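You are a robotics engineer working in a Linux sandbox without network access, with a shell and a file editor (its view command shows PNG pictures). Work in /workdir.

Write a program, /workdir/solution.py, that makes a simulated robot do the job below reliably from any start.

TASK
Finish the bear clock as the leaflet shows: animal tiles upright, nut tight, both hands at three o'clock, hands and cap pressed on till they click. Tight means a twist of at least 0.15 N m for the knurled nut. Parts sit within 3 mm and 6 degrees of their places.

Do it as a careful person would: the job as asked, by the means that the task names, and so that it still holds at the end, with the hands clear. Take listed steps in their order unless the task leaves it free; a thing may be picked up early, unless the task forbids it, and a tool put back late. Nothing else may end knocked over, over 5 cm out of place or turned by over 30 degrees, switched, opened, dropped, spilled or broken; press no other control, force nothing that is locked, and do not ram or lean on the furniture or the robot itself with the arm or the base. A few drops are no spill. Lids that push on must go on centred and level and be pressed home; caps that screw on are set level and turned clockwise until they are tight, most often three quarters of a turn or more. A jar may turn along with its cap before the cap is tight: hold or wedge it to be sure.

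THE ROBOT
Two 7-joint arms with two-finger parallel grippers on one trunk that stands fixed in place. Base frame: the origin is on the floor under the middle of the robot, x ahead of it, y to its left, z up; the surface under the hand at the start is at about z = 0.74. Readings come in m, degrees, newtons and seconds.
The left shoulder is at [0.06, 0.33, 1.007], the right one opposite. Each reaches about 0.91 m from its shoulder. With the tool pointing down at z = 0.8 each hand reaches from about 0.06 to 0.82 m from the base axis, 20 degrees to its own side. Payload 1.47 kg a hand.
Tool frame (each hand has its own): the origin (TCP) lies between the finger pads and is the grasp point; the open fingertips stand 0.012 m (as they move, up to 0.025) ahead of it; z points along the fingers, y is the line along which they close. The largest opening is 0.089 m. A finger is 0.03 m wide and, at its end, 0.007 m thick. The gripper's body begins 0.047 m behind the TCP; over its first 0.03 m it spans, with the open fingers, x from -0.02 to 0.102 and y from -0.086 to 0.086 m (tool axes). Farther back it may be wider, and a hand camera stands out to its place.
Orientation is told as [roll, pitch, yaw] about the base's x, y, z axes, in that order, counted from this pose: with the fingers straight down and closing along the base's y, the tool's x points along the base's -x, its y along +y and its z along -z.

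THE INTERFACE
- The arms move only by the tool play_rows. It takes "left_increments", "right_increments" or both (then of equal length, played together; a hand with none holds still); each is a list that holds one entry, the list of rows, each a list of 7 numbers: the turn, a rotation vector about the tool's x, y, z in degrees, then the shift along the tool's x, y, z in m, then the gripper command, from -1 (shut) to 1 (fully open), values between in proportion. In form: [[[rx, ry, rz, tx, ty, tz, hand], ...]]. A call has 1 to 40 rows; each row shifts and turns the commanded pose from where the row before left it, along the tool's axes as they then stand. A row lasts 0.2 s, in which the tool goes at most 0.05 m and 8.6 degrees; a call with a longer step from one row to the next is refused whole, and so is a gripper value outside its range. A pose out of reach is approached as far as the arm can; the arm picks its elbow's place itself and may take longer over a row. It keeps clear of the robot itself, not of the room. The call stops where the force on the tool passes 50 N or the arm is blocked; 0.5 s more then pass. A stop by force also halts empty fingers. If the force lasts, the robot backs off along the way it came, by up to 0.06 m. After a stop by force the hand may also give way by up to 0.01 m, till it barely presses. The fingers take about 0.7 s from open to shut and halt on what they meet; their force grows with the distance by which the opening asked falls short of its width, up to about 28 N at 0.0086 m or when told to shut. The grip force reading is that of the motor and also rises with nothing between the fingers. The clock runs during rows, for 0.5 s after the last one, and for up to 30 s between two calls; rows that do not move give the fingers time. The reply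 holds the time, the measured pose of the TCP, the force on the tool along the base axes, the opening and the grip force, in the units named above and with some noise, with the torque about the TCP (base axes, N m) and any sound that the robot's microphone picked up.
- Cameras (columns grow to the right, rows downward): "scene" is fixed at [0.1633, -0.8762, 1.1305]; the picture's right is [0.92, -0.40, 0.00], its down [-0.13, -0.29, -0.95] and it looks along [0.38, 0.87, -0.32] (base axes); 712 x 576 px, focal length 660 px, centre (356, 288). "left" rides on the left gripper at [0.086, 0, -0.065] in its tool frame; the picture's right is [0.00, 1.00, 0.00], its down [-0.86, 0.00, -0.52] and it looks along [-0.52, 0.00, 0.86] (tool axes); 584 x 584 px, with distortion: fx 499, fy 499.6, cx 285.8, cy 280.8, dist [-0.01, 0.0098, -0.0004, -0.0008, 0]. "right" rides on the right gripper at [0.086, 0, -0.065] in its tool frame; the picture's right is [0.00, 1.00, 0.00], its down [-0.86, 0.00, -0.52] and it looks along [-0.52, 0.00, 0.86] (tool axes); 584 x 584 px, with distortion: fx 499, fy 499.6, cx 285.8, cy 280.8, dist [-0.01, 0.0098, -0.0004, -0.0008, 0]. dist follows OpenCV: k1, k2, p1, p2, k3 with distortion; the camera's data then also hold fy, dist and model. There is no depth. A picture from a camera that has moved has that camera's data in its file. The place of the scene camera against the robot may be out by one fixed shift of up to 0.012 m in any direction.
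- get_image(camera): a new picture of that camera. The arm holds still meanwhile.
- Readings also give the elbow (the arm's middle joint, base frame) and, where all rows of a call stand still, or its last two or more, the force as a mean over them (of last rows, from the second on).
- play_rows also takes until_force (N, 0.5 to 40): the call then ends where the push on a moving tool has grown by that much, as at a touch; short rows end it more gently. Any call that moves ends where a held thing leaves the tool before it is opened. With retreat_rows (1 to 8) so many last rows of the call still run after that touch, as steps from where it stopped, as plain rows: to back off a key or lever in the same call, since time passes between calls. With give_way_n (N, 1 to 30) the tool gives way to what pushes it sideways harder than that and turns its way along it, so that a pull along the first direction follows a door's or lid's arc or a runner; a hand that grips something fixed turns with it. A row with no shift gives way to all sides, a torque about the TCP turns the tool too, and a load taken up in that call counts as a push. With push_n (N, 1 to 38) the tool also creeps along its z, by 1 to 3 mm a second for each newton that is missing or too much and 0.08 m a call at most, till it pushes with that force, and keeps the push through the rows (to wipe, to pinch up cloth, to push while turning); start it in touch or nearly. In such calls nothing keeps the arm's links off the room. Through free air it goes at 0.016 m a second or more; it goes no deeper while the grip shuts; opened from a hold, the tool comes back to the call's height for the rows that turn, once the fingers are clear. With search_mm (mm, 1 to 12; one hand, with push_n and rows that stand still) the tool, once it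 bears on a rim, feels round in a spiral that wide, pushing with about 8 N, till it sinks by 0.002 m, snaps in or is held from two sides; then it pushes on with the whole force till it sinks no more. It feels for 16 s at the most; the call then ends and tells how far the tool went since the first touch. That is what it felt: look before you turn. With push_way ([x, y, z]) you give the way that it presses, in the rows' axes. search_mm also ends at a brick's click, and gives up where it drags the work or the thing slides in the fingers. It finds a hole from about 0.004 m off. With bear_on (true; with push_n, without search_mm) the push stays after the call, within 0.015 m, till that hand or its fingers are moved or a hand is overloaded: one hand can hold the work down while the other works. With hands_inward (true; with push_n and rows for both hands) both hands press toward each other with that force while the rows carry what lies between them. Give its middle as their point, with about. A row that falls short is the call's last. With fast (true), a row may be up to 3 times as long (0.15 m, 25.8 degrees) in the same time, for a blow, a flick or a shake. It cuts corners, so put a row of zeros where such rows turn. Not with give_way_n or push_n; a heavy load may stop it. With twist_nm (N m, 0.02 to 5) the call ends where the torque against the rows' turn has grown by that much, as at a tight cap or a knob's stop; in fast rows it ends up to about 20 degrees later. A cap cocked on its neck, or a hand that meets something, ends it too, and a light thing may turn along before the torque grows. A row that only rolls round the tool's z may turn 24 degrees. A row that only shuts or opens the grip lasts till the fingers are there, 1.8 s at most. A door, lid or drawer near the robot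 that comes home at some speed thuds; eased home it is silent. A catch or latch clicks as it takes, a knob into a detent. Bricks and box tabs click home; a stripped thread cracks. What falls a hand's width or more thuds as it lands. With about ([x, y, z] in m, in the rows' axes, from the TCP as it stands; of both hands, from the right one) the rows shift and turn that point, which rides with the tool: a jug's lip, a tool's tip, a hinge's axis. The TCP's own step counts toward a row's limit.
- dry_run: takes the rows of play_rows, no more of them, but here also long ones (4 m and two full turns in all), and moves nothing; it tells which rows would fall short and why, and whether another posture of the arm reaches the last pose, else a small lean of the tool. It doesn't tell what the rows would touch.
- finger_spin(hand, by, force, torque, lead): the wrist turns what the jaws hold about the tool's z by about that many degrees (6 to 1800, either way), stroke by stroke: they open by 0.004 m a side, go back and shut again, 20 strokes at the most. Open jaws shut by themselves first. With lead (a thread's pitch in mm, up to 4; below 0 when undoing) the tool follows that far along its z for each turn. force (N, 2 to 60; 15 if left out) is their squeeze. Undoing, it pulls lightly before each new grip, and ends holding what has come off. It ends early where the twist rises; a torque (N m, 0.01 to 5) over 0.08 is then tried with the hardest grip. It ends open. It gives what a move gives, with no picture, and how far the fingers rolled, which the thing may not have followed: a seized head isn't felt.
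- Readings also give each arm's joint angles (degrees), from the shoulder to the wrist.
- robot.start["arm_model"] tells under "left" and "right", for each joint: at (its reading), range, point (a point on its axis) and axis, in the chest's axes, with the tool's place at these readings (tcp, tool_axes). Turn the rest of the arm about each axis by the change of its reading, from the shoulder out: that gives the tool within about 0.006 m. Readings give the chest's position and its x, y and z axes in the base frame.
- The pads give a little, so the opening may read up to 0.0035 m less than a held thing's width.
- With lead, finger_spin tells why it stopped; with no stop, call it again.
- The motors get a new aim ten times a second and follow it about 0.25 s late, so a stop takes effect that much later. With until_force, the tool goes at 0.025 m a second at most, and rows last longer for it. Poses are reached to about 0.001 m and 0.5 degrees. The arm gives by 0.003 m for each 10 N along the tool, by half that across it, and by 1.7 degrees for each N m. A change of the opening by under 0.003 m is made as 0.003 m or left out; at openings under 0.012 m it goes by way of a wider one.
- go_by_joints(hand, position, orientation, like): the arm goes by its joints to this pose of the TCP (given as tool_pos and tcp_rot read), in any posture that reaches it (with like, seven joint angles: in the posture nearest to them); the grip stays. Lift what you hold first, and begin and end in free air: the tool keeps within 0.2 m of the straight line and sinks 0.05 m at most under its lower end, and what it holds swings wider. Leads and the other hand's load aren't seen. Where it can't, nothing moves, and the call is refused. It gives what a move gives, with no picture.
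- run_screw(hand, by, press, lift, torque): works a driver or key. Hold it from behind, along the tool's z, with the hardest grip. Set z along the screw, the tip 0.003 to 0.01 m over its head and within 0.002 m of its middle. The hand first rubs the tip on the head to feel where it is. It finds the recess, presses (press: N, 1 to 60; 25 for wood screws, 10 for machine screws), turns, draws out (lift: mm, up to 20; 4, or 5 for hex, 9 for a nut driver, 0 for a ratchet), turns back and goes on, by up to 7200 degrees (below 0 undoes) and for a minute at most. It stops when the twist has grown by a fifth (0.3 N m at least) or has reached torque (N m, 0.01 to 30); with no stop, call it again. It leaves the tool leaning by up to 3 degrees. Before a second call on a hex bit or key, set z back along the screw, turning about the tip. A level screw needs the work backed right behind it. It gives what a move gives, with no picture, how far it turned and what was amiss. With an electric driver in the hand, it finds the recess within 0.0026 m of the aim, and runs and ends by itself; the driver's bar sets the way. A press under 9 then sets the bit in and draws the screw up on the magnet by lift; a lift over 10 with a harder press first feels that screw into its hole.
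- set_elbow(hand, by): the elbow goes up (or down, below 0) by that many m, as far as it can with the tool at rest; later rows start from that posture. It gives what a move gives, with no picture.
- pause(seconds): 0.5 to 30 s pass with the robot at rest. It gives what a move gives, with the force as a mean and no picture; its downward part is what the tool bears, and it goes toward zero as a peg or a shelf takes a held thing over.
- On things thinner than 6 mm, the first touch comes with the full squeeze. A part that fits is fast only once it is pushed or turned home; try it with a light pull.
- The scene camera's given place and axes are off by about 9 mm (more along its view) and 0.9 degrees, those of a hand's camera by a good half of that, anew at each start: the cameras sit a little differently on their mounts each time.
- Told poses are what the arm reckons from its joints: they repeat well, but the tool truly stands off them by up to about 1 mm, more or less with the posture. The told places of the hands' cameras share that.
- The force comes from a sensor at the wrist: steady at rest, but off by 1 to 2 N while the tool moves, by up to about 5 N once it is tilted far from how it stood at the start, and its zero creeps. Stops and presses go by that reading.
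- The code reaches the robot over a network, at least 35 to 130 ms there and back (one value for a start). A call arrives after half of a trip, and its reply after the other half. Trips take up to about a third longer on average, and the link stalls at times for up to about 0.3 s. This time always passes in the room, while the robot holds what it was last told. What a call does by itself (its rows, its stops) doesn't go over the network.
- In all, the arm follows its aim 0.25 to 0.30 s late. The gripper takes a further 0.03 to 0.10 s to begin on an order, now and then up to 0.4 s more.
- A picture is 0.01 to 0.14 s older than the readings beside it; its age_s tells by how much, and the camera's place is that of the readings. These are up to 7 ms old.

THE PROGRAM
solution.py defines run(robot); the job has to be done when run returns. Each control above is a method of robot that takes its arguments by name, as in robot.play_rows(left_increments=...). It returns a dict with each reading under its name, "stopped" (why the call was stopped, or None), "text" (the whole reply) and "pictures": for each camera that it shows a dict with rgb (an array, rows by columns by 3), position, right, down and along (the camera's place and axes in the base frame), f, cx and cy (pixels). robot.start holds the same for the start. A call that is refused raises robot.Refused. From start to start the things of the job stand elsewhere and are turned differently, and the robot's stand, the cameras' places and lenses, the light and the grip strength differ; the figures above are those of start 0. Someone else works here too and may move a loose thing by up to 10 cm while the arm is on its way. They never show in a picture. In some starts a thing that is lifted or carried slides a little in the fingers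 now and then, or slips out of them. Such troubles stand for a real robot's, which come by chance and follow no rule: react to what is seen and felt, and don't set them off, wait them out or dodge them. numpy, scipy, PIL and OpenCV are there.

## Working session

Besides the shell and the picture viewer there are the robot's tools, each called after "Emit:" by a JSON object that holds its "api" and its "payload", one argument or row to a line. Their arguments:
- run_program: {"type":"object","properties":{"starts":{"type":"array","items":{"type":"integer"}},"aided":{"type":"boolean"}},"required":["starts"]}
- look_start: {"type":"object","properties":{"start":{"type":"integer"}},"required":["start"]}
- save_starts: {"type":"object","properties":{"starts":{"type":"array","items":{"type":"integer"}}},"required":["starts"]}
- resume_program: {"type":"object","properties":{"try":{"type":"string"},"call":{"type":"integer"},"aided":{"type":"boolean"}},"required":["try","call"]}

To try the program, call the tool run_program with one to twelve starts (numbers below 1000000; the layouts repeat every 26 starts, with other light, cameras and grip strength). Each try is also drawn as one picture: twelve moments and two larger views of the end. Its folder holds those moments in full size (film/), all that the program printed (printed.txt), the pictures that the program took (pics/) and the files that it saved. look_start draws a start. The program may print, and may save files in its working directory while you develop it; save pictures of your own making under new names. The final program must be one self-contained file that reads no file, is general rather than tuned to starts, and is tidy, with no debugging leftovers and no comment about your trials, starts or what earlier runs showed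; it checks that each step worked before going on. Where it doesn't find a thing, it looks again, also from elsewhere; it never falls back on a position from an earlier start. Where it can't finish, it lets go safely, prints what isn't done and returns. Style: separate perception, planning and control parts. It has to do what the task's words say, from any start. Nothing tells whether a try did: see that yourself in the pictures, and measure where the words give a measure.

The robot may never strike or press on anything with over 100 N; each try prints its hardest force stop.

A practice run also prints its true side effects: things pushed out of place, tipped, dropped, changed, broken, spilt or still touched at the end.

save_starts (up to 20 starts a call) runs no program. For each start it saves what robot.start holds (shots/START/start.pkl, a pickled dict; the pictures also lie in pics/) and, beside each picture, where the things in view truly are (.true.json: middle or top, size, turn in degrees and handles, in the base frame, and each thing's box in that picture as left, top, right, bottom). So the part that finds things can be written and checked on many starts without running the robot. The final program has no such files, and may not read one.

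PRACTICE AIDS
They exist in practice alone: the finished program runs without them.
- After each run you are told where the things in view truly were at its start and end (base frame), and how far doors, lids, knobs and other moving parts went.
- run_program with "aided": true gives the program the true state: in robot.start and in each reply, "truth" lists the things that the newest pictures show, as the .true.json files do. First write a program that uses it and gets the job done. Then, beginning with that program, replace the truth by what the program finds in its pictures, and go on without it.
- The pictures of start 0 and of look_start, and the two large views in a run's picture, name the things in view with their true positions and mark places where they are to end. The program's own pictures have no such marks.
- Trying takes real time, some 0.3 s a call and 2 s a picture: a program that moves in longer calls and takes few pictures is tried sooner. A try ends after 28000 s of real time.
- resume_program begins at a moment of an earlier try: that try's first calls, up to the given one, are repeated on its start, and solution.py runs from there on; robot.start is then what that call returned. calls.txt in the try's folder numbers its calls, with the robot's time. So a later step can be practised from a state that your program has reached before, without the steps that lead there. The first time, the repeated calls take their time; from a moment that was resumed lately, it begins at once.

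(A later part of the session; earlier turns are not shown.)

```bash
cd /workdir; cat dev/src/20_perception.py
```

```text
# ======================================================================================
# Perception
# ======================================================================================

Sighting = namedtuple("Sighting", "kind pose quality")
Matches = namedtuple("Matches", "points normals pixels weights")


class View:
    """One picture of a hand camera, with the camera's pose and what blocks its sight."""

    def __init__(self, picture, mount, tool, opening):
        self.rgb = np.asarray(picture["rgb"], np.float32)
        self.told = camera_pose(picture)
        self.pose = self.told @ mount
        self.tool = tool
        self.fingers = finger_boxes(tool, opening)
        self.focal = np.array([picture["f"], picture.get("fy", picture["f"])], float)
        self.centre = np.array([picture["cx"], picture["cy"]], float)
        self.distortion = np.array(picture.get("dist", np.zeros(5)), float)

    @property
    def eye(self):
        return self.pose[:3, 3]

    def project(self, points):
        local = (points - self.eye) @ self.pose[:3, :3]
        depth = np.maximum(local[..., 2], 1e-3)
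        x, y = np.clip(local[..., 0] / depth, -2, 2), np.clip(local[..., 1] / depth, -2, 2)
        k1, k2, p1, p2, k3 = self.distortion
        r2 = np.minimum(x * x + y * y, 1.5)
        radial = 1 + r2 * (k1 + r2 * (k2 + r2 * k3))
        return self.centre + self.focal * np.stack([x * radial + 2 * p1 * x * y + p2 * (r2 + 2 * x * x),
                                                    y * radial + 2 * p2 * x * y + p1 * (r2 + 2 * y * y)], -1)

    def sees(self, points, blockers=(), border=4):
        pixels = self.project(points)
        inside = ((pixels > border) & (pixels < np.array(self.rgb.shape[1::-1]) - 1 - border)).all(-1)
        return inside & ~hidden_by([*self.fingers, *blockers], self.eye, points)

    def colours_at(self, points):
        return sample(self.rgb, self.project(points))

    def pixels_per_metre(self, point):
        return self.focal[0] / max((point - self.eye) @ self.pose[:3, 2], 0.02)

    def trace(self, contour, pose):
        """Pixels of a contour and its outward normals in the picture."""
        pixels = self.project(apply(pose, contour.points))
        along = unit(self.project(apply(pose, contour.points + 1e-4 * contour.tangents)) - pixels)
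        return pixels, np.stack([-along[:, 1], along[:, 0]], 1)


def camera_pose(picture):
    axes = np.array([picture["right"], picture["down"], picture["along"]], float).T
    return frame(picture["position"], Rotation.from_matrix(axes).as_matrix())


def sample(image, pixels):
    """Interpolated values of an image at an array of pixels."""
    shape = pixels.shape[:-1]
    flat = pixels.reshape(-1, 2).astype(np.float32)
    count = len(flat)
    flat = np.concatenate([flat, np.zeros((-count % 512 + 512, 2), np.float32)]).reshape(-1, 512, 2)
    values = cv2.remap(image, flat, None, cv2.INTER_LINEAR, borderMode=cv2.BORDER_REPLICATE)
    return values.reshape(-1, *image.shape[2:])[:count].reshape(*shape, *image.shape[2:])


def log_colour(rgb):
    return np.log(np.asarray(rgb, np.float32) + 8)


def chroma(logs):
    return np.stack([logs[..., 0] - logs[..., 1], logs[..., 2] - logs[..., 1]], -1)


# ---- Fitting a model's edges to a picture ---------------------------------------------

def match_edges(view, contour, pose, reach, blockers=()):
    """For each visible contour point, the clearest edge within `reach` pixels along its normal."""
    contour = selected(contour, view.sees(apply(pose, contour.points), blockers))
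    pixels, normals = view.trace(contour, pose)
    steps = np.arange(-2 * (int(reach) + 3), 2 * (int(reach) + 3) + 1) / 2
    line = pixels[:, None] + normals[:, None] * steps[:, None]
    aside = (normals[:, ::-1] * (1, -1))[:, None]
    profile = sum(sample(view.rgb, line + k * aside) for k in (-1, 0, 1)) / 3
    slope = np.linalg.norm(gaussian_filter1d(profile, 1.6, axis=1, order=1), axis=2)
    contrast = slope / (gaussian_filter1d(profile.mean(2), 4, axis=1) + 25)
    peaks = np.zeros_like(slope)
    peaks[:, 1:-1] = (slope[:, 1:-1] >= slope[:, :-2]) & (slope[:, 1:-1] > slope[:, 2:])
    merit = peaks * np.sqrt(contrast) * np.exp(-0.5 * (steps / reach) ** 2) * (np.abs(steps) <= reach + 0.5)
    best = np.clip(merit.argmax(1), 1, len(steps) - 2)
    rows = np.arange(len(best))
    before, top, after = slope[rows, best - 1], slope[rows, best], slope[rows, best + 1]
    offset = steps[best] + 0.25 * (before - after) / np.minimum(before - 2 * top + after, -1e-6)
    weights = np.clip((contrast[rows, best] - 0.008) / 0.025, 0, 1) * (merit[rows, best] > 0)
    return Matches(contour.points, normals, pixels + normals * np.clip(offset, -reach - 1, reach + 1)[:, None], weights)


def align(view, guess, match, spread, reaches, axes=np.eye(4)):
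    """The pose near `guess` that best explains the matches, and the share of them that agree with it.

    `spread` tells how far the guess may be off: three shifts (mm) and three turns (degrees), along
    and about `axes`, which are given in the thing's own frame.
    """
    spread = np.concatenate([MM * np.array(spread[:3]), np.radians(spread[3:])])
    pivot, back, delta = guess @ axes, inverse(axes), np.zeros(6)
    for reach in reaches:
        found = match(pivot @ nudge(delta) @ back, reach)
        if len(found.points) < 12:
            return guess, 0.0

        def misfit(d):
            return ((view.project(apply(pivot @ nudge(d) @ back, found.points)) - found.pixels) * found.normals).sum(1)

        error = misfit(delta)
        slopes = np.stack([(misfit(delta + 1e-5 * axis) - error) / 1e-5 for axis in np.eye(6)], 1)
        for _ in range(5):
            weighted = slopes.T * (found.weights / (1 + (error / (0.5 * reach)) ** 2) ** 2)
            step = -np.linalg.solve(weighted @ slopes + np.diag(spread ** -2), weighted @ error + delta / spread ** 2)
            delta = delta + step
            error = error + slopes @ step
    return pivot @ nudge(delta) @ back, float(np.mean(np.minimum(found.weights, 1) * (np.abs(error) < 1.0)))


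# ---- The clock ------------------------------------------------------------------------

def spot_clock(view):
    """Rough pose of the clock from its wooden ring and pale dial, or None. Its 12 is the far numeral."""
    cell = 0.002
    xy = grid(np.arange(0.25, 1.05, cell), np.arange(-0.45, 0.45, cell))
    points = at_height(xy, TABLE_Z + CLOCK_HEIGHT)
    tint = chroma(log_colour(view.colours_at(points)))
    seen = view.sees(points)
    tint -= np.median(tint[seen & (np.linalg.norm(tint, axis=-1) < 0.25)], 0)
    wood = (((tint[..., 0] > 0.12) & (tint[..., 1] < -0.10)) * 2.0 - 1) * seen
    radius = np.linalg.norm(grid(*[np.arange(-75, 76) * cell] * 2), axis=-1)
    pattern = np.select([radius < DIAL_RADIUS, radius < CLOCK_RADIUS, radius < 0.15], [-1.0, 1.0, -1.0])
    score = cv2.filter2D(wood, -1, pattern / np.abs(pattern).sum(), borderType=cv2.BORDER_CONSTANT)
    if score.max() < 0.5:
        return None
    centre = points[np.unravel_index(score.argmax(), score.shape)]
    poses = [flat_pose(*centre, yaw) for yaw in np.arange(-15, 15, 0.5)]
    ink = at_height((NUMERALS[:, None] + circle(0.0025, 8)).reshape(-1, 2), 0)
    return min(poses, key=lambda pose: log_colour(view.colours_at(apply(pose, ink))).mean())


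def match_numerals(view, pose, blockers):
    """The centre of the ink of each numeral that is wholly in sight."""
    patch = grid(*[np.arange(-0.0125, 0.0126, 0.0003)] * 2).reshape(-1, 2)
    patch = patch[np.linalg.norm(patch, axis=1) < 0.0125]
    rim = np.linalg.norm(patch, axis=1) > 0.0115
    basis = at_height(patch, 1.0)
    points, pixels = [], []
    for centre in at_height(NUMERALS, DIAL_HEIGHT):
        area = apply(pose, centre + at_height(patch, 0))
        if not view.sees(area[rim][::8], blockers, border=1).all():
            continue
        grey = view.colours_at(area).mean(1)
        paper = grey > 0.85 * np.percentile(grey, 70)
        grey = grey / (basis @ np.linalg.lstsq(basis[paper], grey[paper], rcond=None)[0])
        ink = np.clip(0.85 - grey, 0, None)
        if grey[rim].min() > 0.75 and ink.mean() > 0.01:
            points += [centre] * 2
            pixels += [view.project(ink @ area / ink.sum())] * 2
    count = len(points)
    return Matches(np.reshape(points, (-1, 3)), np.tile(np.eye(2), (count // 2, 1)), np.reshape(pixels, (-1, 2)),
                   np.full(count, 12.0))


def clock_contour():
    square = np.array([(1, -1), (1, 1), (-1, 1), (-1, -1)]) * POCKET_HALF
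    pockets = [flat_contour(pocket_centre(hour) + square, 0, 24) for hour in range(12)]
    return joined(flat_contour(circle(DIAL_RADIUS, 360), DIAL_HEIGHT, 120), *pockets)


CLOCK_CONTOUR = clock_contour()


def fit_clock(view, guess, blockers, rough=False):
    """The clock's exact pose in this view, or None. `rough` allows for a poor guess and camera pose."""
    scale = view.pixels_per_metre(guess[:3, 3]) * MM

    def match(pose, reach):
        edges = match_edges(view, CLOCK_CONTOUR, pose, reach, blockers)
        return Matches(*map(np.concatenate, zip(edges, match_numerals(view, pose, blockers))))

    if rough:
        guess, _ = align(view, guess, lambda pose, reach: match_edges(
            view, selected(CLOCK_CONTOUR, slice(120)), pose, reach, blockers),
            (8, 8, 4, 0.3, 0.3, 1), (10 * scale, 5 * scale))
        pose, quality = align(view, guess, match, (4, 4, 5, 1, 1, 2), (4 * scale, 2 * scale, 3, 2, 1.5))
    else:
        pose, quality = align(view, guess, match, (1.5, 1.5, 0.7, 0.1, 0.1, 0.3), (2 * scale, 3, 1.5))
    return pose if quality > 0.45 else None


def calibrate(shots):
    """How the camera sits on its mount, and the clock's pose, from (told camera pose, clock in the camera) pairs."""
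    probe = at_height(circle(0.1, 4), 0)

    def unpack(x):
        return nudge(x[:6]), flat_pose(x[6], x[7], x[8], np.degrees(x[9]))

    def misfit(x):
        mount, clock = unpack(x)
        errors = [apply(told @ mount @ seen, probe) - apply(clock, probe) for told, seen in shots]
        priors = [x[:3] / 0.005, x[3:6] / 0.01, [(x[8] - TABLE_Z - CLOCK_HEIGHT) / 0.0003]]
        return np.concatenate([np.ravel(errors) / 0.0004, *priors])

    first = shots[0][0] @ shots[0][1]
    result = least_squares(misfit, np.r_[np.zeros(6), first[:3, 3], np.radians(yaw_of(first))], x_scale=1e-3)
    return (*unpack(result.x), float(np.abs(result.fun[:-7]).max() * 0.0004))


# ---- The leaflet ----------------------------------------------------------------------

def find_leaflet(views, clock):
    """The leaflet's pose from the line on the table where its bright, warm paper begins, or None."""
    cell, band = 0.002, 3
    ahead, aside = np.arange(0.06, 0.34, cell), np.arange(-0.38, 0.38, cell)
    table = apply(clock, at_height(grid(ahead, aside), -CLOCK_HEIGHT))
    blockers = [Box(clock, (-0.135, -0.135, -CLOCK_HEIGHT), (0.135, 0.135, 0.002))]
    total, count = np.zeros((2, *table.shape[:2]), np.float32)
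    for view in views:
        paper = cv2.blur(log_colour(view.colours_at(table)) @ np.float32([1.5, 0.5, -1]), (3, 3))
        seen = view.sees(table, blockers)
        seen &= np.roll(seen, band, 0) & np.roll(seen, -band, 0)
        total += np.clip((np.roll(paper, -band, 0) - np.roll(paper, band, 0) - 0.08) / 0.2, 0, 1) * seen
        count += seen
    edge = np.where(count > 0, total / np.maximum(count, 1) - 0.4, 0).astype(np.float32)
    lines = np.array(list(product(np.arange(0.12, 0.28, cell), np.arange(-15, 15.1, 0.5))))
    rows = (lines[:, :1] - np.tan(np.radians(lines[:, 1:])) * aside - ahead[0]) / cell
    along = sample(edge, np.stack(np.broadcast_arrays(np.arange(len(aside)), rows), -1))
    scores = cv2.blur(along, (int(2 * LEAFLET_HALF_WIDTH / cell), 1), borderType=cv2.BORDER_CONSTANT)
    line, middle = np.unravel_index(scores.argmax(), scores.shape)
    if scores.max() < 0.15:
        return None
    return clock @ flat_pose(ahead[0] + cell * (rows[line, middle] - 1), aside[middle], -CLOCK_HEIGHT, lines[line, 1])


# ---- The parts ------------------------------------------------------------------------

TABLE_TINT = np.array([-0.04, 0.08], np.float32)
FACE_CELL = 0.00075
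FACE_GRID = grid(*[np.arange(-18, 19) * FACE_CELL] * 2)
FACE_MASK = np.linalg.norm(FACE_GRID, axis=-1) < 0.0132


def likeness(tint, kind, least=0.2):
    """From 0 to 1, how well tints (taken against the table's) agree with a kind's colour."""
    own = chroma(log_colour(kind.colour)) - TABLE_TINT
    along = tint @ own / (own @ own)
    aside = np.abs(tint @ (own[::-1] * (1, -1))) / (own @ own)
    return np.clip((along - least - 1.5 * aside) / 0.25, 0, 1).astype(np.float32)


def normalised(patches):
    """Face patches as unit vectors, without their mean colour and the slope of the light."""
    basis = np.linalg.qr(at_height(FACE_GRID[FACE_MASK], 1.0))[0].astype(np.float32)
    patches = patches - (patches @ basis) @ basis.T
    return unit(patches.reshape(len(patches), -1))


@lru_cache(None)
def face_patterns():
    """Every tile's face at every tenth degree: the labels (kind, yaw) and the normalised patches."""
    labels, patches = [], []
    for kind in TILES:
        canvas = np.full((300, 300, 3), kind.colour, np.float32)
        for mark in kind.marks:
            cv2.fillPoly(canvas, [np.round(mark_outline(mark) * 1e4 + 150).astype(np.int32)], mark[-1])
        canvas = cv2.GaussianBlur(canvas, None, 7)
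        for yaw in range(0, int(kind.symmetry), 10):
            labels.append((kind, yaw))
            patches.append(log_colour(sample(canvas, FACE_GRID[FACE_MASK] @ turn("z", yaw)[:2, :2] * 1e4 + 150)).T)
    return labels, normalised(np.array(patches))


def read_face(view, place, reach=8):
    """The tile whose face best matches the picture near a place (the pose of a foot)."""
    size = FACE_GRID.shape[0]
    xy = grid(*[np.arange(-(size // 2) - reach, size // 2 + reach + 1) * FACE_CELL] * 2)
    blur = max(0.3, 0.5 * FACE_CELL * view.pixels_per_metre(place[:3, 3]))
    pixels = view.project(apply(place, at_height(xy, MARK_HEIGHT)))
    logs = log_colour(sample(cv2.GaussianBlur(view.rgb, None, blur), pixels))
    windows = np.lib.stride_tricks.sliding_window_view(logs, (size, size), axis=(0, 1))[..., FACE_MASK]
    labels, patterns = face_patterns()
    scores = normalised(windows.reshape(-1, *windows.shape[2:])) @ patterns.T
    spot, label = np.unravel_index(scores.argmax(), scores.shape)
    x, y = (np.array(divmod(spot, 2 * reach + 1)) - reach) * FACE_CELL
    kind, yaw = labels[label]
    return Sighting(kind, place @ flat_pose(x, y, 0, yaw), float(scores.max()))


def search_outline(view, mask, kind, place, reach):
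    """The pose near a place at which a part's outline best encloses its colour in `mask`."""
    best = Sighting(kind, place, -1.0)
    shifts = at_height(grid(*[np.arange(-reach, reach + 1e-6, 0.0012)] * 2).reshape(-1, 2), 0)
    moved = view.project(apply(place, shifts)) - view.project(place[:3, 3])
< truncated lines 301-306 >
...moved[:, None]
        scores = (sample(mask, pixels - band * normals) - sample(mask, pixels + band * normals)).mean(1)
        if scores.max() > best.quality:
            best = Sighting(kind, shifted(pose, *(place[:3, :3] @ shifts[scores.argmax()])), float(scores.max()))
    return best


def fit_part(view, kind, guess, spread, blockers=(), reach=0.0015, axes=np.eye(4)):
    """A part's exact pose near a guess, with the share of its edges that were found."""
    def match(pose, pixels):
        return match_edges(view, joined(*part_contours(kind, apply(inverse(pose), view.eye))), pose, pixels, blockers)

    first = max(2.5, reach * view.pixels_per_metre(guess[:3, 3]))
    return Sighting(kind, *align(view, guess, match, spread, np.geomspace(first, 1.5, 4), axes))


def share_in_sight(view, part):
    outline, _ = part_contours(part.kind, apply(inverse(part.pose), view.eye))
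    return view.sees(apply(part.pose, outline.points)).mean()


def best_fit(view, kind, guesses, spread, **options):
    """Of the fits from several guesses, the one that most edges speak for."""
    fits = [fit_part(view, kind, guess, spread, **options) for guess in guesses]
    return max(fits, key=lambda fit: (fit.quality - 0.55) * (0.3 + share_in_sight(view, fit)))


RESTING = (3, 3, 0.2, 0.1, 0.1, 8)               # spread of a part that lies on a known surface
ASLANT = (4, 4, 4, 8, 8, 8)                      # spread of one that may lie anyhow


def peaks_of(image, size, least):
    smooth = cv2.GaussianBlur(cv2.blur(image, (size, size)), None, 2)
    spots = np.argwhere((smooth >= cv2.dilate(smooth, np.ones((size, size)))) & (smooth > least))
    kept = []
    for spot in spots:
        if all(np.linalg.norm(spot - other) > size for other in kept):
            kept.append(spot)
    return [tuple(spot) for spot in kept]


def find_parts(view, xs, ys, free):
    """All parts that lie on the table within the ranges xs, ys. `free` tells which points show bare table."""
    cell = 0.0015
    points = at_height(grid(np.arange(*xs, cell), np.arange(*ys, cell)), TABLE_Z + 0.009)
    seen = view.sees(points) & free(points)
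    if seen.sum() < 400:
        return []
    logs = log_colour(cv2.GaussianBlur(view.rgb, None, 0.7))
    top = sample(logs, view.project(points))
    table = np.median(top[seen], 0)
    top = np.where(seen[..., None], top, table)
    light = cv2.medianBlur(np.clip(40 * top.mean(-1), 0, 255).astype(np.uint8), 41) / 40
    tint = chroma(top - table)
    striking = np.maximum(np.clip((np.linalg.norm(tint, axis=-1) - 0.15) / 0.1, 0, 1),
                          np.clip((top.mean(-1) - light - 0.12) / 0.15, 0, 1)).astype(np.float32)
    found = []

    def accept(sighting):
        sighting = fit_part(view, sighting.kind, sighting.pose, RESTING)
        if sighting.quality > 0.5 and share_in_sight(view, sighting) > 0.85:
            found.append(sighting)

    def unclaimed(point):
        return not any(hidden_by(part_boxes(s.kind, s.pose), view.eye, point[None])[0] for s in found)

    for spot in peaks_of(striking, 15, 0.45):
        face = read_face(view, frame(toward_eye(view, points[spot], TABLE_Z + 0.011) * (1, 1, 0) + (0, 0, TABLE_Z)))
        if face.quality > 0.6 and unclaimed(points[spot]):
            accept(face)
    for kind in FITTINGS:
        mask = likeness(chroma(logs - table), kind)
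        size = int((0.6 * kind.blade or kind.width) / cell) | 1
        for spot in peaks_of(likeness(tint, kind), size, 0.1 if kind.blade else 0.4):
            if unclaimed(points[spot]):
                middle = toward_eye(view, points[spot], TABLE_Z + (0.003 if kind.blade else kind.height / 2))
                place = frame((*middle[:2], TABLE_Z))
                outline = search_outline(view, mask, kind, place, 0.004 + 0.25 * kind.blade)
                if outline.quality > 0.55:
                    accept(outline)
    return found


def find_stray(view, kind, places, table_colour, blockers):
    """A part that has fallen near one of the places and may lie higher, lower or aslant there, or None."""
    if kind.shape == "tile":
        hints = [hint for hint in (read_face(view, frame(place)) for place in places) if hint.kind is kind]
    else:
        mask = likeness(chroma(log_colour(cv2.GaussianBlur(view.rgb, None, 0.7)) - table_colour), kind, least=0.45)
        share = sample(mask, view.project(places[:, None] + at_height(circle((0.002, 0.006) * 8, 16), 0.004))).mean(1)
        hints = [search_outline(view, mask, kind, frame(places[best]), 0.006 + 0.25 * kind.blade)
                 for best in np.argsort(-share)[:4] if share[best] > 0.2]
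    fits = []
    for hint in sorted(hints, key=lambda hint: -hint.quality)[:2]:
        middle = apply(hint.pose, (0, 0, kind.height / 2))
        for rise, lean in product((-0.005, 0, 0.006, 0.013, 0.022, 0.033, 0.044), ((0, 0), *circle(np.radians(20), 6))):
            centre = frame(toward_eye(view, middle, middle[2] + rise), hint.pose[:3, :3]) @ nudge((0, 0, 0, *lean, 0))
            fits.append(fit_part(view, kind, centre @ frame((0, 0, -kind.height / 2)), ASLANT, blockers, reach=0.002))
    best = max(fits, key=lambda fit: fit.quality, default=None)
    return best if best and best.quality > 0.6 else None


def toward_eye(view, point, z):
    """The point at height z on the line of sight through a point."""
    return point + (view.eye - point) * (z - point[..., 2:]) / (view.eye[2] - point[..., 2:])


def spun(kind, pose):
    """A pose and, for a part that can spin on its hub or its knurl, the turns of it that are worth a try."""
    turns = {"hand": range(-60, 61, 6), "nut": (-10, 0, 10)}.get(kind.shape, (0,))
    return [pose @ flat_pose(0, 0, 0, yaw) for yaw in turns]


def fit_held(view, kind, held):
    """Where a part is in the fingers, given where it was. Between the pads it can only slide, pitch and spin."""
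    across = unit(inverse(held)[:3, 1] * (1, 1, 0))
    axes = frame((0, 0, kind.height / 2), np.array([np.cross(across, (0, 0, 1)), across, (0, 0, 1)]).T)
    spin = 4 if kind.shape in ("hand", "nut") else 1
    best = best_fit(view, kind, spun(kind, view.tool @ held), (1.0, 0.6, 0.5, 0.3, 1.5, spin), axes=axes)
    if best.quality < 0.75:
        starts = [view.tool @ shifted(held, x=slide, z=slide) @ axes @ frame(rotation=turn("y", pitch)) @ inverse(axes)
                  for slide in np.arange(-0.0075, 0.008, 0.0015) for pitch in (-16, 0, 16)]
        slid = best_fit(view, kind, starts, (4, 0.6, 4, 0.3, 8, spin), axes=axes)
        slid = best_fit(view, kind, spun(kind, slid.pose), (2, 0.6, 2, 0.3, 3, spin), axes=axes)
        best = slid if slid.quality > best.quality + 0.25 else best
    return best._replace(pose=inverse(view.tool) @ best.pose)


def lies_on_table(pose):
    return abs(pose[2, 3] - TABLE_Z) < 0.002 and lean_of(pose) < 4


def resting(kind, pose, level):
    """The pose, raised or lowered until the part touches a level."""
    return shifted(pose, z=level - apply(pose, cloud_of(kind))[:, 2].min())


def has_fallen_over(pose):
    return lean_of(pose) > 45


def nearest_twin(kind, pose, reference):
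    """The same resting pose of a symmetric part, told with the turn nearest to the reference's."""
    off = yaw_of(inverse(reference) @ pose)
    return pose @ flat_pose(0, 0, 0, (wrap(off, kind.symmetry) if kind.symmetry else 0) - off)


# ---- What is known of the table -------------------------------------------------------

@dataclass
class Scene:
    clock: np.ndarray
    middle: np.ndarray = None                    # where the clock stood at first; the room is told from there
    leaflet: np.ndarray = None
    loose: list = field(default_factory=list)    # sightings of the parts that lie about
    done: list = field(default_factory=list)     # steps whose part is in its place
    tried: list = field(default_factory=list)    # tool poses of grasps that have failed

    def walls(self):
        x, y = self.clock[:2, 3] if self.middle is None else self.middle
        return [Box(frame(), (x + ROOM_AHEAD, -2, 0), (2, 2, 2)), Box(frame(), (-2, y + ROOM_LEFT, 0), (2, 2, 2)),
                Box(frame(), (-2, -2, 0), (2, y - ROOM_RIGHT, TABLE_Z + 0.08))]

    def leaflet_box(self):
        """The leaflet or, until it is found, all the space in which it may stand."""
        half = LEAFLET_HALF_WIDTH if self.leaflet is not None else 0.31
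        foot = self.leaflet if self.leaflet is not None else frame((*self.clock[:2, 3] + (0.14, 0), TABLE_Z))
        sheet = foot @ frame(rotation=turn("y", np.degrees(np.arctan(LEAFLET_SLOPE))))
        return Box(sheet, (-0.003, -half, 0), (0.2, half, LEAFLET_HEIGHT * np.hypot(1, LEAFLET_SLOPE)))

    def clock_body(self):
        ears = [cylinder(self.clock @ frame((*ear, 0)), EAR_RADIUS, -CLOCK_HEIGHT, 0) for ear in EARS]
        return [cylinder(self.clock, CLOCK_RADIUS, -CLOCK_HEIGHT, 0), *ears]

    def on_clock(self, margin=0.0015):
        parts = [box for step in self.done for box in part_boxes(step.kind, self.clock @ step.seat, margin)]
        return [cylinder(self.clock, 0.003 + margin, 0, SPINDLE_HEIGHT), *parts]

    def obstacles(self, apart_from=None):
        """All that an arm could run into; the table comes first."""
        parts = [box for part in self.loose if part is not apart_from for box in part_boxes(part.kind, part.pose, 0)]
        return [Box(frame(), (-2, -2, 0), (2, 2, TABLE_Z)), *self.walls(), self.leaflet_box(),
                *self.clock_body(), *self.on_clock(0), *parts]

    def surface_at(self, xy):
        """The height of the clock's top where it stands, and the table's elsewhere."""
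        return np.where(distance_to(self.clock_body(), at_height(xy, TABLE_Z + 0.01)) < 0, self.clock[2, 3], TABLE_Z)

    def lacking(self, kind):
        """How many parts of a kind are neither in their places nor known to lie about."""
        return sum(step.kind is kind for step in LEAFLET_STEPS) - sum(known.kind is kind for known in self.done + self.loose)

    def is_threaded(self, kind, pose):
        """Whether a part at this pose has the spindle in its hole."""
        return kind.shape != "tile" and gap_between(pose, self.clock) < 0.004 and pose[2, 3] < self.clock[2, 3] + SPINDLE_HEIGHT

    def shows_table(self, view, points):
        leaflet = [] if self.leaflet is None else [self.leaflet_box()]
        solid = [*self.walls(), *leaflet, *self.clock_body()]
        return ((distance_to(solid, points) > 0.003) & ~hidden_by(leaflet, view.eye, points)
                & (distance_to(solid, toward_eye(view, points, self.clock[2, 3])) > 0.002))

    def note_clock(self, view, guess=None, blockers=()):
        """Bring the clock's pose up to date from a picture. Returns its pose as this picture has it, or None."""
        guess, blockers = self.clock if guess is None else guess, [*self.on_clock(), *blockers]
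        for rough in (False, True):
            clock = fit_clock(view, guess, blockers, rough)
            if clock is not None:
                self.clock = flat_pose(*clock[:2, 3], self.clock[2, 3], yaw_of(clock))
                return clock
        return None

    def note_parts(self, view):
        """Bring the list of the parts on the table up to date from a picture."""
        x, y = self.middle
        found = find_parts(view, (x - ROOM_BEHIND, x + ROOM_AHEAD), (y - ROOM_RIGHT, y + ROOM_LEFT),
                           lambda points: self.shows_table(view, points))
        for old in self.loose:
            if any(gap_between(old.pose, new.pose) < 0.015 for new in found):
                continue
            around = apply(old.pose, at_height(circle(old.kind.radius + 0.004, 12), 0.005))
            in_sight = view.sees(around).all() and self.shows_table(view, around).all()
            if in_sight and lies_on_table(old.pose) and view.pixels_per_metre(around[0]) > 1200:
                old = fit_part(view, old.kind, old.pose, RESTING)
                if old.quality < 0.5:
                    continue
            found.append(old)
        self.loose = found

    def note_stray(self, view, kind, near):
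        """If a part of this kind is lacking, look for it on the clock and among the other things near a spot."""
        if self.lacking(kind) <= 0:
            return
        spots = (near + grid(*[np.arange(-0.14, 0.141, 0.01)] * 2)).reshape(-1, 2)
        places = at_height(spots, self.surface_at(spots))
        table = places[view.sees(places) & self.shows_table(view, places)]
        table_colour = np.median(log_colour(view.colours_at(table)), 0) if len(table) > 30 else self.table_colour(view)
        known = [(step.kind, self.clock @ step.seat) for step in self.done] + [part[:2] for part in self.loose]
        twins = [box for other, pose in known if other is kind for box in part_boxes(other, pose)]
        free = distance_to([*self.walls(), self.leaflet_box(), *twins], places + (0, 0, 0.005)) > 0.006
        stray = find_stray(view, kind, places[free & view.sees(places + (0, 0, 0.01), border=25)], table_colour, [])
        if stray and distance_to(twins, stray.pose[None, :3, 3])[0] > 0.002:
            self.loose.append(stray)

    def table_colour(self, view):
        dial = apply(self.clock, at_height(circle(0.045, 40), 0))
        return np.median(log_colour(view.colours_at(dial)), 0)

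    def claim(self, view, part):
        """Strike a part off the loose ones, and tell its exact pose from a close picture."""
        self.loose = [other for other in self.loose if other is not part]
        self.note_parts(view)
        seen = [other for other in self.loose if other.kind is part.kind and gap_between(other.pose, part.pose) < 0.005]
        flat = lies_on_table(part.pose)
        fit = seen[0] if seen and flat else fit_part(view, part.kind, part.pose, RESTING if flat else ASLANT, reach=0.002)
        pose = nearest_twin(part.kind, fit.pose, part.pose)
        if fit.quality < 0.5 or angle_between(pose, part.pose) > 10:
            raise Trouble("it no longer lies as it did")
        self.loose = [other for other in self.loose if not any(other is same for same in seen)]
        return flat_pose(*pose[:2, 3], TABLE_Z, yaw_of(pose)) if flat else pose

    def is_seated(self, view, kind, seat, degrees):
        """Whether a picture shows a part in its seat, which is given in the clock's frame."""
        clock = self.note_clock(view, blockers=part_boxes(kind, self.clock @ seat))
        if clock is None:
            return False
        seat = clock @ seat
        part = best_fit(view, kind, spun(kind, seat), (2, 2, 2, 1, 1, 8))
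        _rec(view, "part", kind.name, part.pose, part.quality)
        _log("   SEATED", kind.name, _d(seat, part.pose), round(part.quality, 2))
        turned = 0 if kind in (NUT, CAP) else angle_between(seat, part.pose)
        sure = part.quality > (0.65 if kind.blade else 0.5) and share_in_sight(view, part) > 0.75
        return sure and np.linalg.norm(part.pose[:3, 3] - seat[:3, 3]) < 0.0025 and turned < degrees
```

```bash
cd /workdir; sed -n 296,312p dev/src/20_perception.py; cat dev/src/30_planning.py
```

```text
def search_outline(view, mask, kind, place, reach):
    """The pose near a place at which a part's outline best encloses its colour in `mask`."""
    best = Sighting(kind, place, -1.0)
    shifts = at_height(grid(*[np.arange(-reach, reach + 1e-6, 0.0012)] * 2).reshape(-1, 2), 0)
    moved = view.project(apply(place, shifts)) - view.project(place[:3, 3])
    band = 0.0016 * view.pixels_per_metre(place[:3, 3])
    for yaw in np.arange(0, max(kind.symmetry, 1), 4):
        pose = place @ flat_pose(0, 0, 0, yaw) @ frame((-0.4 * kind.blade, 0, 0))
        outline, _ = part_contours(kind, apply(inverse(pose), view.eye))
        pixels, normals = view.trace(outline, pose)
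        pixels = pixels + moved[:, None]
        scores = (sample(mask, pixels - band * normals) - sample(mask, pixels + band * normals)).mean(1)
        if scores.max() > best.quality:
            best = Sighting(kind, shifted(pose, *(place[:3, :3] @ shifts[scores.argmax()])), float(scores.max()))
    return best


# ======================================================================================
# Planning
# ======================================================================================

# ---- The arm's reach and bulk ---------------------------------------------------------

class Kinematics:
    """One arm's chain. Postures are planned with the third joint at zero, which keeps the elbow up."""

    def __init__(self, model, chest):
        self.zero = np.radians(model["at"])
        self.points = apply(chest, model["point"])
        self.axes = unit(np.array(model["axis"], float) @ chest[:3, :3].T)
        self.tool = chest @ frame(model["tcp"], Rotation.from_matrix(np.array(model["tool_axes"]).T).as_matrix())
        self.shoulder = self.points[1]

    def forward(self, postures):
        """Tool poses, joint places and joint axes for rows of joint angles."""
        angles = np.radians(postures) - self.zero
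        moved = np.tile(np.eye(4), (len(angles), 1, 1))
        points, axes = [], []
        for point, axis, angle in zip(self.points, self.axes, angles.T):
            points.append(moved[:, :3, :3] @ point + moved[:, :3, 3])
            axes.append(moved[:, :3, :3] @ axis)
            moved[:, :3, :3] = moved[:, :3, :3] @ Rotation.from_rotvec(np.outer(angle, axis)).as_matrix()
            moved[:, :3, 3] = points[-1] - moved[:, :3, :3] @ point
        return moved @ self.tool, np.stack(points, 1), np.stack(axes, 1)

    def inverse(self, poses):
        """Joint angles for tool poses, and which of the poses they reach."""
        wrist = poses[:, :3, 3] - 0.25 * poses[:, :3, 2] - self.shoulder
        postures = np.tile([0.0, 20, 0, 100, 0, 75, 0], (len(poses), 1))
        postures[:, 0] = np.degrees(np.arctan2(wrist[:, 1], wrist[:, 0])) * np.sign(self.axes[0, 2])
        tools, _, axes = self.forward(postures)
        rest = tools[:, :3, :3].transpose(0, 2, 1) @ poses[:, :3, :3]
        roll = np.degrees(np.arctan2(rest[:, 1, 0] - rest[:, 0, 1], rest[:, 0, 0] + rest[:, 1, 1]))
        postures[:, 6] = roll * np.sum(axes[:, 6] * tools[:, :3, 2], 1)
        free = [0, 1, 3, 4, 5, 6]
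        for _ in range(20):
            tools, points, axes = self.forward(postures)
            twist = Rotation.from_matrix(poses[:, :3, :3] @ tools[:, :3, :3].transpose(0, 2, 1)).as_rotvec()
            error = np.concatenate([poses[:, :3, 3] - tools[:, :3, 3], 0.3 * twist], 1)
            slopes = np.concatenate([np.cross(axes, tools[:, None, :3, 3] - points), 0.3 * axes], 2)[:, free]
            step = np.linalg.solve(slopes @ slopes.transpose(0, 2, 1) + 1e-4 * np.eye(6), slopes @ error[..., None])[..., 0]
            postures[:, free] += np.degrees(step) / np.maximum(1, 2 * np.abs(step).max(1, keepdims=True))
            postures[:, 3] = np.maximum(postures[:, 3], 25)
        return wrap(postures), np.linalg.norm(error, axis=1) < 0.0005

    def strain(self, poses):
        """Postures for tool poses, and a cost that grows toward a straight elbow or wrist and the roll's ends."""
        postures, reached = self.inverse(poses)
        elbow, swivel, wrist, roll = postures[:, 3], np.abs(postures[:, 4]), postures[:, 5], np.abs(postures[:, 6])
        excess = np.stack([(55 - elbow) / 23, (elbow - 150) / 20, (swivel - 60) / 50, (30 - wrist) / 18,
                           (wrist - 140) / 20, (roll - 110) / 45], 1).clip(0)
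        return postures, np.where(reached & (excess.max(1) < 1), (excess ** 2).sum(1), np.inf)

    def clearance(self, postures, opening, obstacles, load=()):
        """The least gap between the obstacles and the arm, its gripper and what that holds."""
        tools, joints, _ = self.forward(postures)
        forearm = joints[:, 3:4] + (joints[:, 5:6] - joints[:, 3:4]) * np.linspace(0, 1, 5)[:, None]
        return np.minimum(gripper_clearance(tools, opening, obstacles, load), distance_to(obstacles, forearm).min(1) - 0.075)


def gripper_clearance(tools, opening, obstacles, load=()):
    balls = np.array([*gripper_balls(opening), *((*point, 0) for point in load)])
    centres = np.einsum("nij,kj->nki", tools[:, :3, :3], balls[:, :3]) + tools[:, None, :3, 3]
    return (distance_to(obstacles, centres) - balls[:, 3]).min(1)


def load_points(kind, held):
    """Points, in the tool's frame, that stand for a held part."""
    points = [np.stack(np.meshgrid(*(np.linspace(a, b, 2 + int((b - a) / 0.015)) for a, b in zip(box.low, box.high))), -1)
              for box in part_boxes(kind, np.eye(4), 0)]
    return apply(held, np.concatenate([block.reshape(-1, 3) for block in points]))


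def gripper_balls(opening):
    """Balls (x, y, z, radius) that enclose the gripper: tightly at the fingertips, amply farther back."""
    tip, inner = fingertip_reach(opening), opening / 2
    finger = [(x, inner + y, tip - back, 0) for x in np.linspace(-PAD_HALF_WIDTH, PAD_HALF_WIDTH, 5)
              for y, back in ((0, 0), (0.007, 0), (0.007, 0.008))]
    finger += [(x, inner + 0.005, tip - back, 0.009) for x in (-0.008, 0.008) for back in (0.016, 0.028)]
    finger += [(x, inner + 0.012, -0.023, 0.014) for x in (-0.007, 0.007)]
    finger += [(0, inner + 0.024, -0.050, 0.028), (0, 0.030, -0.080, 0.034)]
    body = [(0, 0, -0.115, 0.052), (0, 0, -0.165, 0.055), (0, 0, -0.225, 0.060),
            (0.092, 0, -0.081, 0.031), (0.060, 0, -0.110, 0.025), (-0.045, 0, -0.088, 0.027), (-0.045, 0, -0.112, 0.027)]
    return [*finger, *((x, -y, z, radius) for x, y, z, radius in finger), *body]


def rest_pose(side):
    """Where an arm waits; side is 1 for the left one and -1 for the right."""
    return tool_pose((0.32, 0.34 * side, TABLE_Z + 0.29), 0, 0)


def rest_space(side):
    return Box(rest_pose(side) @ frame(rotation=turn("x", 180)), (-0.4, -0.09, -0.04), (0.13, 0.09, 0.5), 0.05)


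def tool_pose(position, heading, tilt):
    """Fingers down with the camera toward `heading`; a positive tilt leans the fingers toward the camera."""
    return frame(position, turn("z", heading) @ turn("y", -tilt) @ np.diag([1.0, -1.0, -1.0]))


def untilted(tool):
    return tool_pose(tool[:3, 3], np.degrees(np.arctan2(tool[0, 1], -tool[1, 1])), 0)


# ---- Routes ---------------------------------------------------------------------------

def plan_route(chain, start, goal, opening, obstacles, load=()):
    """Postures that lead from the tool pose start to goal, as low as the obstacles allow, or None."""
    ends, reached = chain.inverse(np.array([start, goal]))
    if not reached[1]:
        return None
    margin = min(0.018, chain.clearance(ends, opening, obstacles, load).min() - 0.002)
    levels = TABLE_Z + np.array([0.0, 0.10, 0.13, 0.17, 0.22, 0.32])
    for tilt, pull, level in product((1.0, 0.4), (0.0, 0.10, 0.20), levels):
        rise, fall = (shifted(between(untilted(end), end, tilt), z=max(0, level - end[2, 3])) for end in (start, goal))
        detour = [shifted(rise, -pull), shifted(fall, -pull)] if pull else []
        for corners in ([rise, *detour], [*detour, fall], [rise, *detour, fall]):
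            postures, reached = chain.inverse(np.array([*corners, goal]))
            path = [ends[0]]
            for posture in postures:
                if np.abs(posture - path[-1]).max() > 0.01:
                    path.append(posture)
            steps = [np.linspace(a, b, 2 + int(np.abs(b - a).max() / 1.5)) for a, b in zip(path, path[1:])]
            if reached.all() and chain.clearance(np.concatenate([ends, *steps]), opening, obstacles, load).min() >= margin:
                return path[1:]
    return None


def plan_carry(chain, start, goal, opening, obstacles, load):
    """Tool poses, one per row, that carry a load slowly and low along a straight line, or None."""
    ends, _ = chain.inverse(np.array([start, goal]))
    count = 2 + int(max(gap_between(start, goal) / 0.02, np.abs(ends[1] - ends[0]).max() / 6))
    poses = chain.forward(np.linspace(*ends, count))[0]
    poses[:, :2, 3] = np.linspace(start[:2, 3], goal[:2, 3], count)
    levels = min(start[2, 3], goal[2, 3]) + np.arange(0, 0.15, 0.004)
    gaps = []
    for level in levels:
        poses[:, 2, 3] = level
        gaps.append(gripper_clearance(poses, opening, obstacles, load))
    tight = np.array(gaps) < np.minimum(0.012, gaps[-1] - 0.002)
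    lowest = np.where(tight, levels[:, None] + 0.004, levels[0]).max(0)
    apart = np.abs(np.arange(count)[:, None] - np.arange(count))
    poses[:, 2, 3] = (lowest - 0.012 * np.maximum(apart - 1, 0)).max(1)
    postures, strain = chain.strain(poses)
    if not np.isfinite(strain).all() or chain.clearance(postures, opening, obstacles, load).min() < 0.004:
        return None
    first, last = (shifted(end, z=max(0, pose[2, 3] - end[2, 3])) for end, pose in ((start, poses[0]), (goal, poses[-1])))
    corners = [start, first, first, *poses[1:-1], last, last, goal, goal]
    return [pose for a, b in zip(corners, corners[1:]) for pose in paced(a, b, 0.025, 8.4)]


def plan_viewpoint(chain, obstacles, target, distance, heading, tilt):
    """A tool pose near the wished heading and tilt whose camera looks at the target, or None.

    The heading counts from the direction in which the arm reaches out.
    """
    outward = np.degrees(np.arctan2(*(np.asarray(target) - chain.shoulder)[1::-1]))
    poses, costs = [], []
    for more_heading in range(-60, 61, 15):
        for more_tilt in range(-30, 21, 10):
            pose = tool_pose((0, 0, 0), outward + heading + more_heading, tilt + more_tilt)
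            poses.append(shifted(pose, *(target - apply(pose, CAMERA_PLACE + distance * CAMERA_VIEW))))
            costs.append((more_heading / 30) ** 2 + (more_tilt / 15) ** 2)
    postures, strain = chain.strain(np.array(poses))
    costs = np.where(chain.clearance(postures, FULL_OPENING, obstacles) > 0.025, costs + 2 * strain, np.inf)
    return poses[int(costs.argmin())] if np.isfinite(costs.min()) else None


# ---- Grasps ---------------------------------------------------------------------------

HOVER = 0.045                                    # height over a grasp from which the camera checks it
JAW_PLAY = 0.011                                 # how much wider than a part the fingers open
GRIP_HEIGHT = {"tile": 0.0058, "rosette": 0.0025, "nut": 0.003, "hand": 0.0038, "cap": 0.003}    # fingertips over the foot
ANY_TILT = (0, 10, 20, 27, 33, 38, 42, 46, 52, -10, -20)

# The arm takes the part with the tool at `grasp` in the part's frame, and carries it to the pose `target`.
Transfer = namedtuple("Transfer", "arm part grasp target cost")


def grasp_pose(kind, heading, tilt, tip_height, along_pad):
    """The tool with the lowest corners of its pads tip_height over the origin's level, which lies under along_pad."""
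    pose = tool_pose((0, 0, 0), heading, tilt)
    tip = fingertip_reach(kind.width)
    middle = apply(pose, (along_pad, 0, tip))
    lowest = apply(pose, (-PAD_HALF_WIDTH * np.sign(tilt), 0, tip))
    return shifted(pose, -middle[0], -middle[1], tip_height - lowest[2])


def grasp_choices(kind, tilts, tip_height, skews=(0,)):
    """Grasps on an upright part, and a cost for each. With no skew the pads lie flat on it."""
    grasps, costs = [], []
    for heading, skew, tilt in product(np.arange(kind.flats[0], 360, kind.flats[1]), skews, tilts):
        grasps.append(grasp_pose(kind, heading + skew, tilt, tip_height, -0.9 * PAD_HALF_WIDTH * np.tanh(tilt / 20)))
        blade_hidden = (1 - np.cos(np.radians(heading))) / 4 + abs(np.sin(np.radians(heading))) if kind.blade else 0
        costs.append((tilt / (35 if tilt > 0 else 15)) ** 2 + abs(skew) / 10 + blade_hidden)
    return np.array(grasps), np.array(costs)


def centred_between_pads(kind, held, opening):
    """A part's pose in the tool once the closing pads have centred it and, if they got that far, squared it."""
    if kind.shape in ("tile", "rosette", "hand") and opening < kind.width + 0.0015:
        across = np.degrees(np.arctan2(held[1, 1], held[1, 0]))
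        held = held @ flat_pose(0, 0, 0, wrap(across - kind.flats[0], kind.flats[1]))
    return shifted(held, y=-held[1, 3])


def jaw_opening(kind, grasp):
    """How wide the fingers open for a grasp."""
    across = np.abs(grasp[:2, 1]).sum() if kind.shape == "tile" else 1.0
    return kind.width * (0.3 + 0.7 * across) + JAW_PLAY


def rate_poses(chain, poses, opening, obstacles):
    """The cost of lowering the tool to each pose, with the roll it takes; infinite where that cannot be done."""
    _, first, repeats = np.unique(np.round(poses.reshape(len(poses), -1), 5) + 0.0, axis=0,
                                  return_index=True, return_inverse=True)
    poses = poses[first]
    postures, costs = chain.strain(poses)
    fit = np.flatnonzero(np.isfinite(costs))
    if len(fit):
        above, strain = chain.strain(np.array([shifted(pose, z=HOVER + 0.015) for pose in poses[fit]]))
        gaps = [chain.clearance(postures[fit] + share * (above - postures[fit]), opening, obstacles)
                for share in (0, 0.15, 0.5, 1)]
        cramped = np.clip(1 - gaps[1] / 0.009, 0, 1)
        costs[fit] += np.where(np.min(gaps, 0) > 0.0004, 0.3 * strain + 3 * cramped ** 2, np.inf)
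    return costs[repeats.ravel()], postures[repeats.ravel(), 6]


def plan_transfer(arms, scene, part, targets, grasps, awkward):
    """The cheapest way for one arm to carry a part to one of the target poses by one of the grasps, or None."""
    kind, best = part.kind, None
    opening = max(jaw_opening(kind, grasp) for grasp in grasps)
    for arm in arms:
        obstacles = [*scene.obstacles(apart_from=part), arm.keep_out]
        pick, pick_roll = rate_poses(arm.chain, part.pose @ grasps, opening, obstacles)
        for tool in scene.tried:
            pick += [2 * (gap_between(tool, pose) < 0.01 and angle_between(tool, pose) < 25) for pose in part.pose @ grasps]
        usable = np.flatnonzero(np.isfinite(pick))
        if not len(usable):
            continue
        places = (np.array(targets)[:, None] @ grasps[usable]).reshape(-1, 4, 4)
        place, place_roll = (values.reshape(len(targets), -1)
                             for values in rate_poses(arm.chain, places, opening, obstacles))
        costs = (pick + awkward)[usable] + place + np.abs(place_roll - pick_roll[usable]) / 600
        target, grasp = np.unravel_index(costs.argmin(), costs.shape)
        cost = costs.min() + 3 * gap_between(part.pose, targets[target])
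        if np.isfinite(cost) and (best is None or cost < best.cost):
            best = Transfer(arm, part, grasps[usable[grasp]], targets[target], cost)
    return best


def plan_seating(arms, scene, part, step):
    """A transfer straight to the part's seat. What is screwed or pressed on needs an upright tool."""
    kind = step.kind
    targets = [scene.clock @ step.seat @ flat_pose(0, 0, 0, yaw) for yaw in np.arange(0, 360, kind.symmetry or 15)]
    tilts = ANY_TILT if kind.shape in ("tile", "rosette") else (0,)
    return plan_transfer(arms, scene, part, targets, *grasp_choices(kind, tilts, GRIP_HEIGHT[kind.shape]))


def free_spot(scene, kind, near, apart_from=None):
    """The place on the bare table, near a wished one, that has room for a part and the fingers round it."""
    x, y = scene.middle
    spots = at_height(grid(np.arange(x - ROOM_BEHIND + 0.07, x + 0.1, 0.01), np.arange(y - 0.35, y + 0.35, 0.01)), TABLE_Z)
    spots = spots.reshape(-1, 3)
    room = distance_to(scene.obstacles(apart_from)[1:], spots + (0, 0, MM))
    wanted = max(0.055, kind.blade + 0.015)
    return spots[np.argmin(np.linalg.norm(spots[:, :2] - near, axis=1) + 20 * np.maximum(wanted - room, 0))]


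def plan_staging(arms, scene, part, step):
    """A transfer to a place on the table from which the part can be seated, or None."""
    kind, best = part.kind, None
    spot = free_spot(scene, kind, (scene.clock[0, 3] - 0.22, 0), part)
    others = replace(scene, loose=[other for other in scene.loose if other is not part])
    tip_height = min(GRIP_HEIGHT[kind.shape], 0.0038) if lies_on_table(part.pose) else GRIP_HEIGHT[kind.shape] + 0.001
    square, skewed = (grasp_choices(kind, ANY_TILT, tip_height, skews) for skews in ((0,), range(-36, 37, 6)))
    for yaw in np.arange(0, kind.symmetry or 1, 45):
        staged = part._replace(pose=flat_pose(*spot, yaw))
        second = plan_seating(arms, others, staged, step)
        targets = [staged.pose @ flat_pose(0, 0, 0, more) for more in np.arange(0, 360, kind.symmetry or 15)]
        first = second and (plan_transfer(arms, scene, part, targets, *square)
                            or plan_transfer(arms, scene, part, targets, *skewed))
        if first and (best is None or first.cost + second.cost < best.cost):
            best = first._replace(cost=first.cost + second.cost)
    return best


def plan_righting(arms, scene, part):
    """A transfer that tips a fallen part far enough to topple from its face onto its side, or from there onto its foot."""
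    kind, cloud = part.kind, apply(part.pose, cloud_of(part.kind))
    under = frame((*apply(part.pose, (0, 0, kind.height / 2))[:2], cloud[:, 2].min()))
    if lean_of(part.pose) < 135:
        headings, along_pad = [np.degrees(np.arctan2(part.pose[1, 2], part.pose[0, 2]))], -0.009
        tilts = ((0, 56), (-10, 48), (10, 61), (20, 61))
    else:
        headings, along_pad = yaw_of(part.pose) + np.arange(kind.flats[0], 360, kind.flats[1]), 0.0
        tilts = ((-17, 61),)
    for first, last in tilts:
        plans = []
        for arm, heading in product(arms, headings):
            spots = [free_spot(scene, kind, (ahead, 0.7 * arm.rest[1, 3]), part) for ahead in (0.52, 0.62, 0.72)]
            grasp = inverse(part.pose) @ under @ grasp_pose(kind, heading, first, 0.0015, along_pad)
            targets = [frame(spot) @ grasp_pose(kind, outward, last, 0.0015, along_pad) @ inverse(grasp)
                       for spot, outward in product(spots, range(-90, 91, 15))]
            targets = [max(target, resting(kind, target, TABLE_Z), key=lambda pose: pose[2, 3]) for target in targets]
            plans.append(plan_transfer([arm], scene, part, targets, grasp[None], 0))
        if any(plans):
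            return min(filter(None, plans), key=lambda plan: plan.cost)
    return None


def plan_step(arms, scene, step):
    """The next transfer for a step, and whether it ends in the seat; (None, False) if there is none."""
    def cheapest(planner):
        plans = [planner(arms, scene, part, step) for part in scene.loose if part.kind is step.kind]
        return min(filter(None, plans), key=lambda plan: plan.cost, default=None)

    for part in scene.loose:
        if part.kind is step.kind and has_fallen_over(part.pose):
            return plan_righting(arms, scene, part), False
    direct = cheapest(plan_seating)
    if direct and scene.is_threaded(step.kind, direct.part.pose):
        return direct, True
    if direct and lean_of(direct.part.pose) > 4:
        direct = None
    if direct and direct.cost < 3.5:
        return direct, True
    staging = cheapest(plan_staging)
    if direct and (staging is None or direct.cost < staging.cost + 1):
        return direct, True
    return staging, False
```

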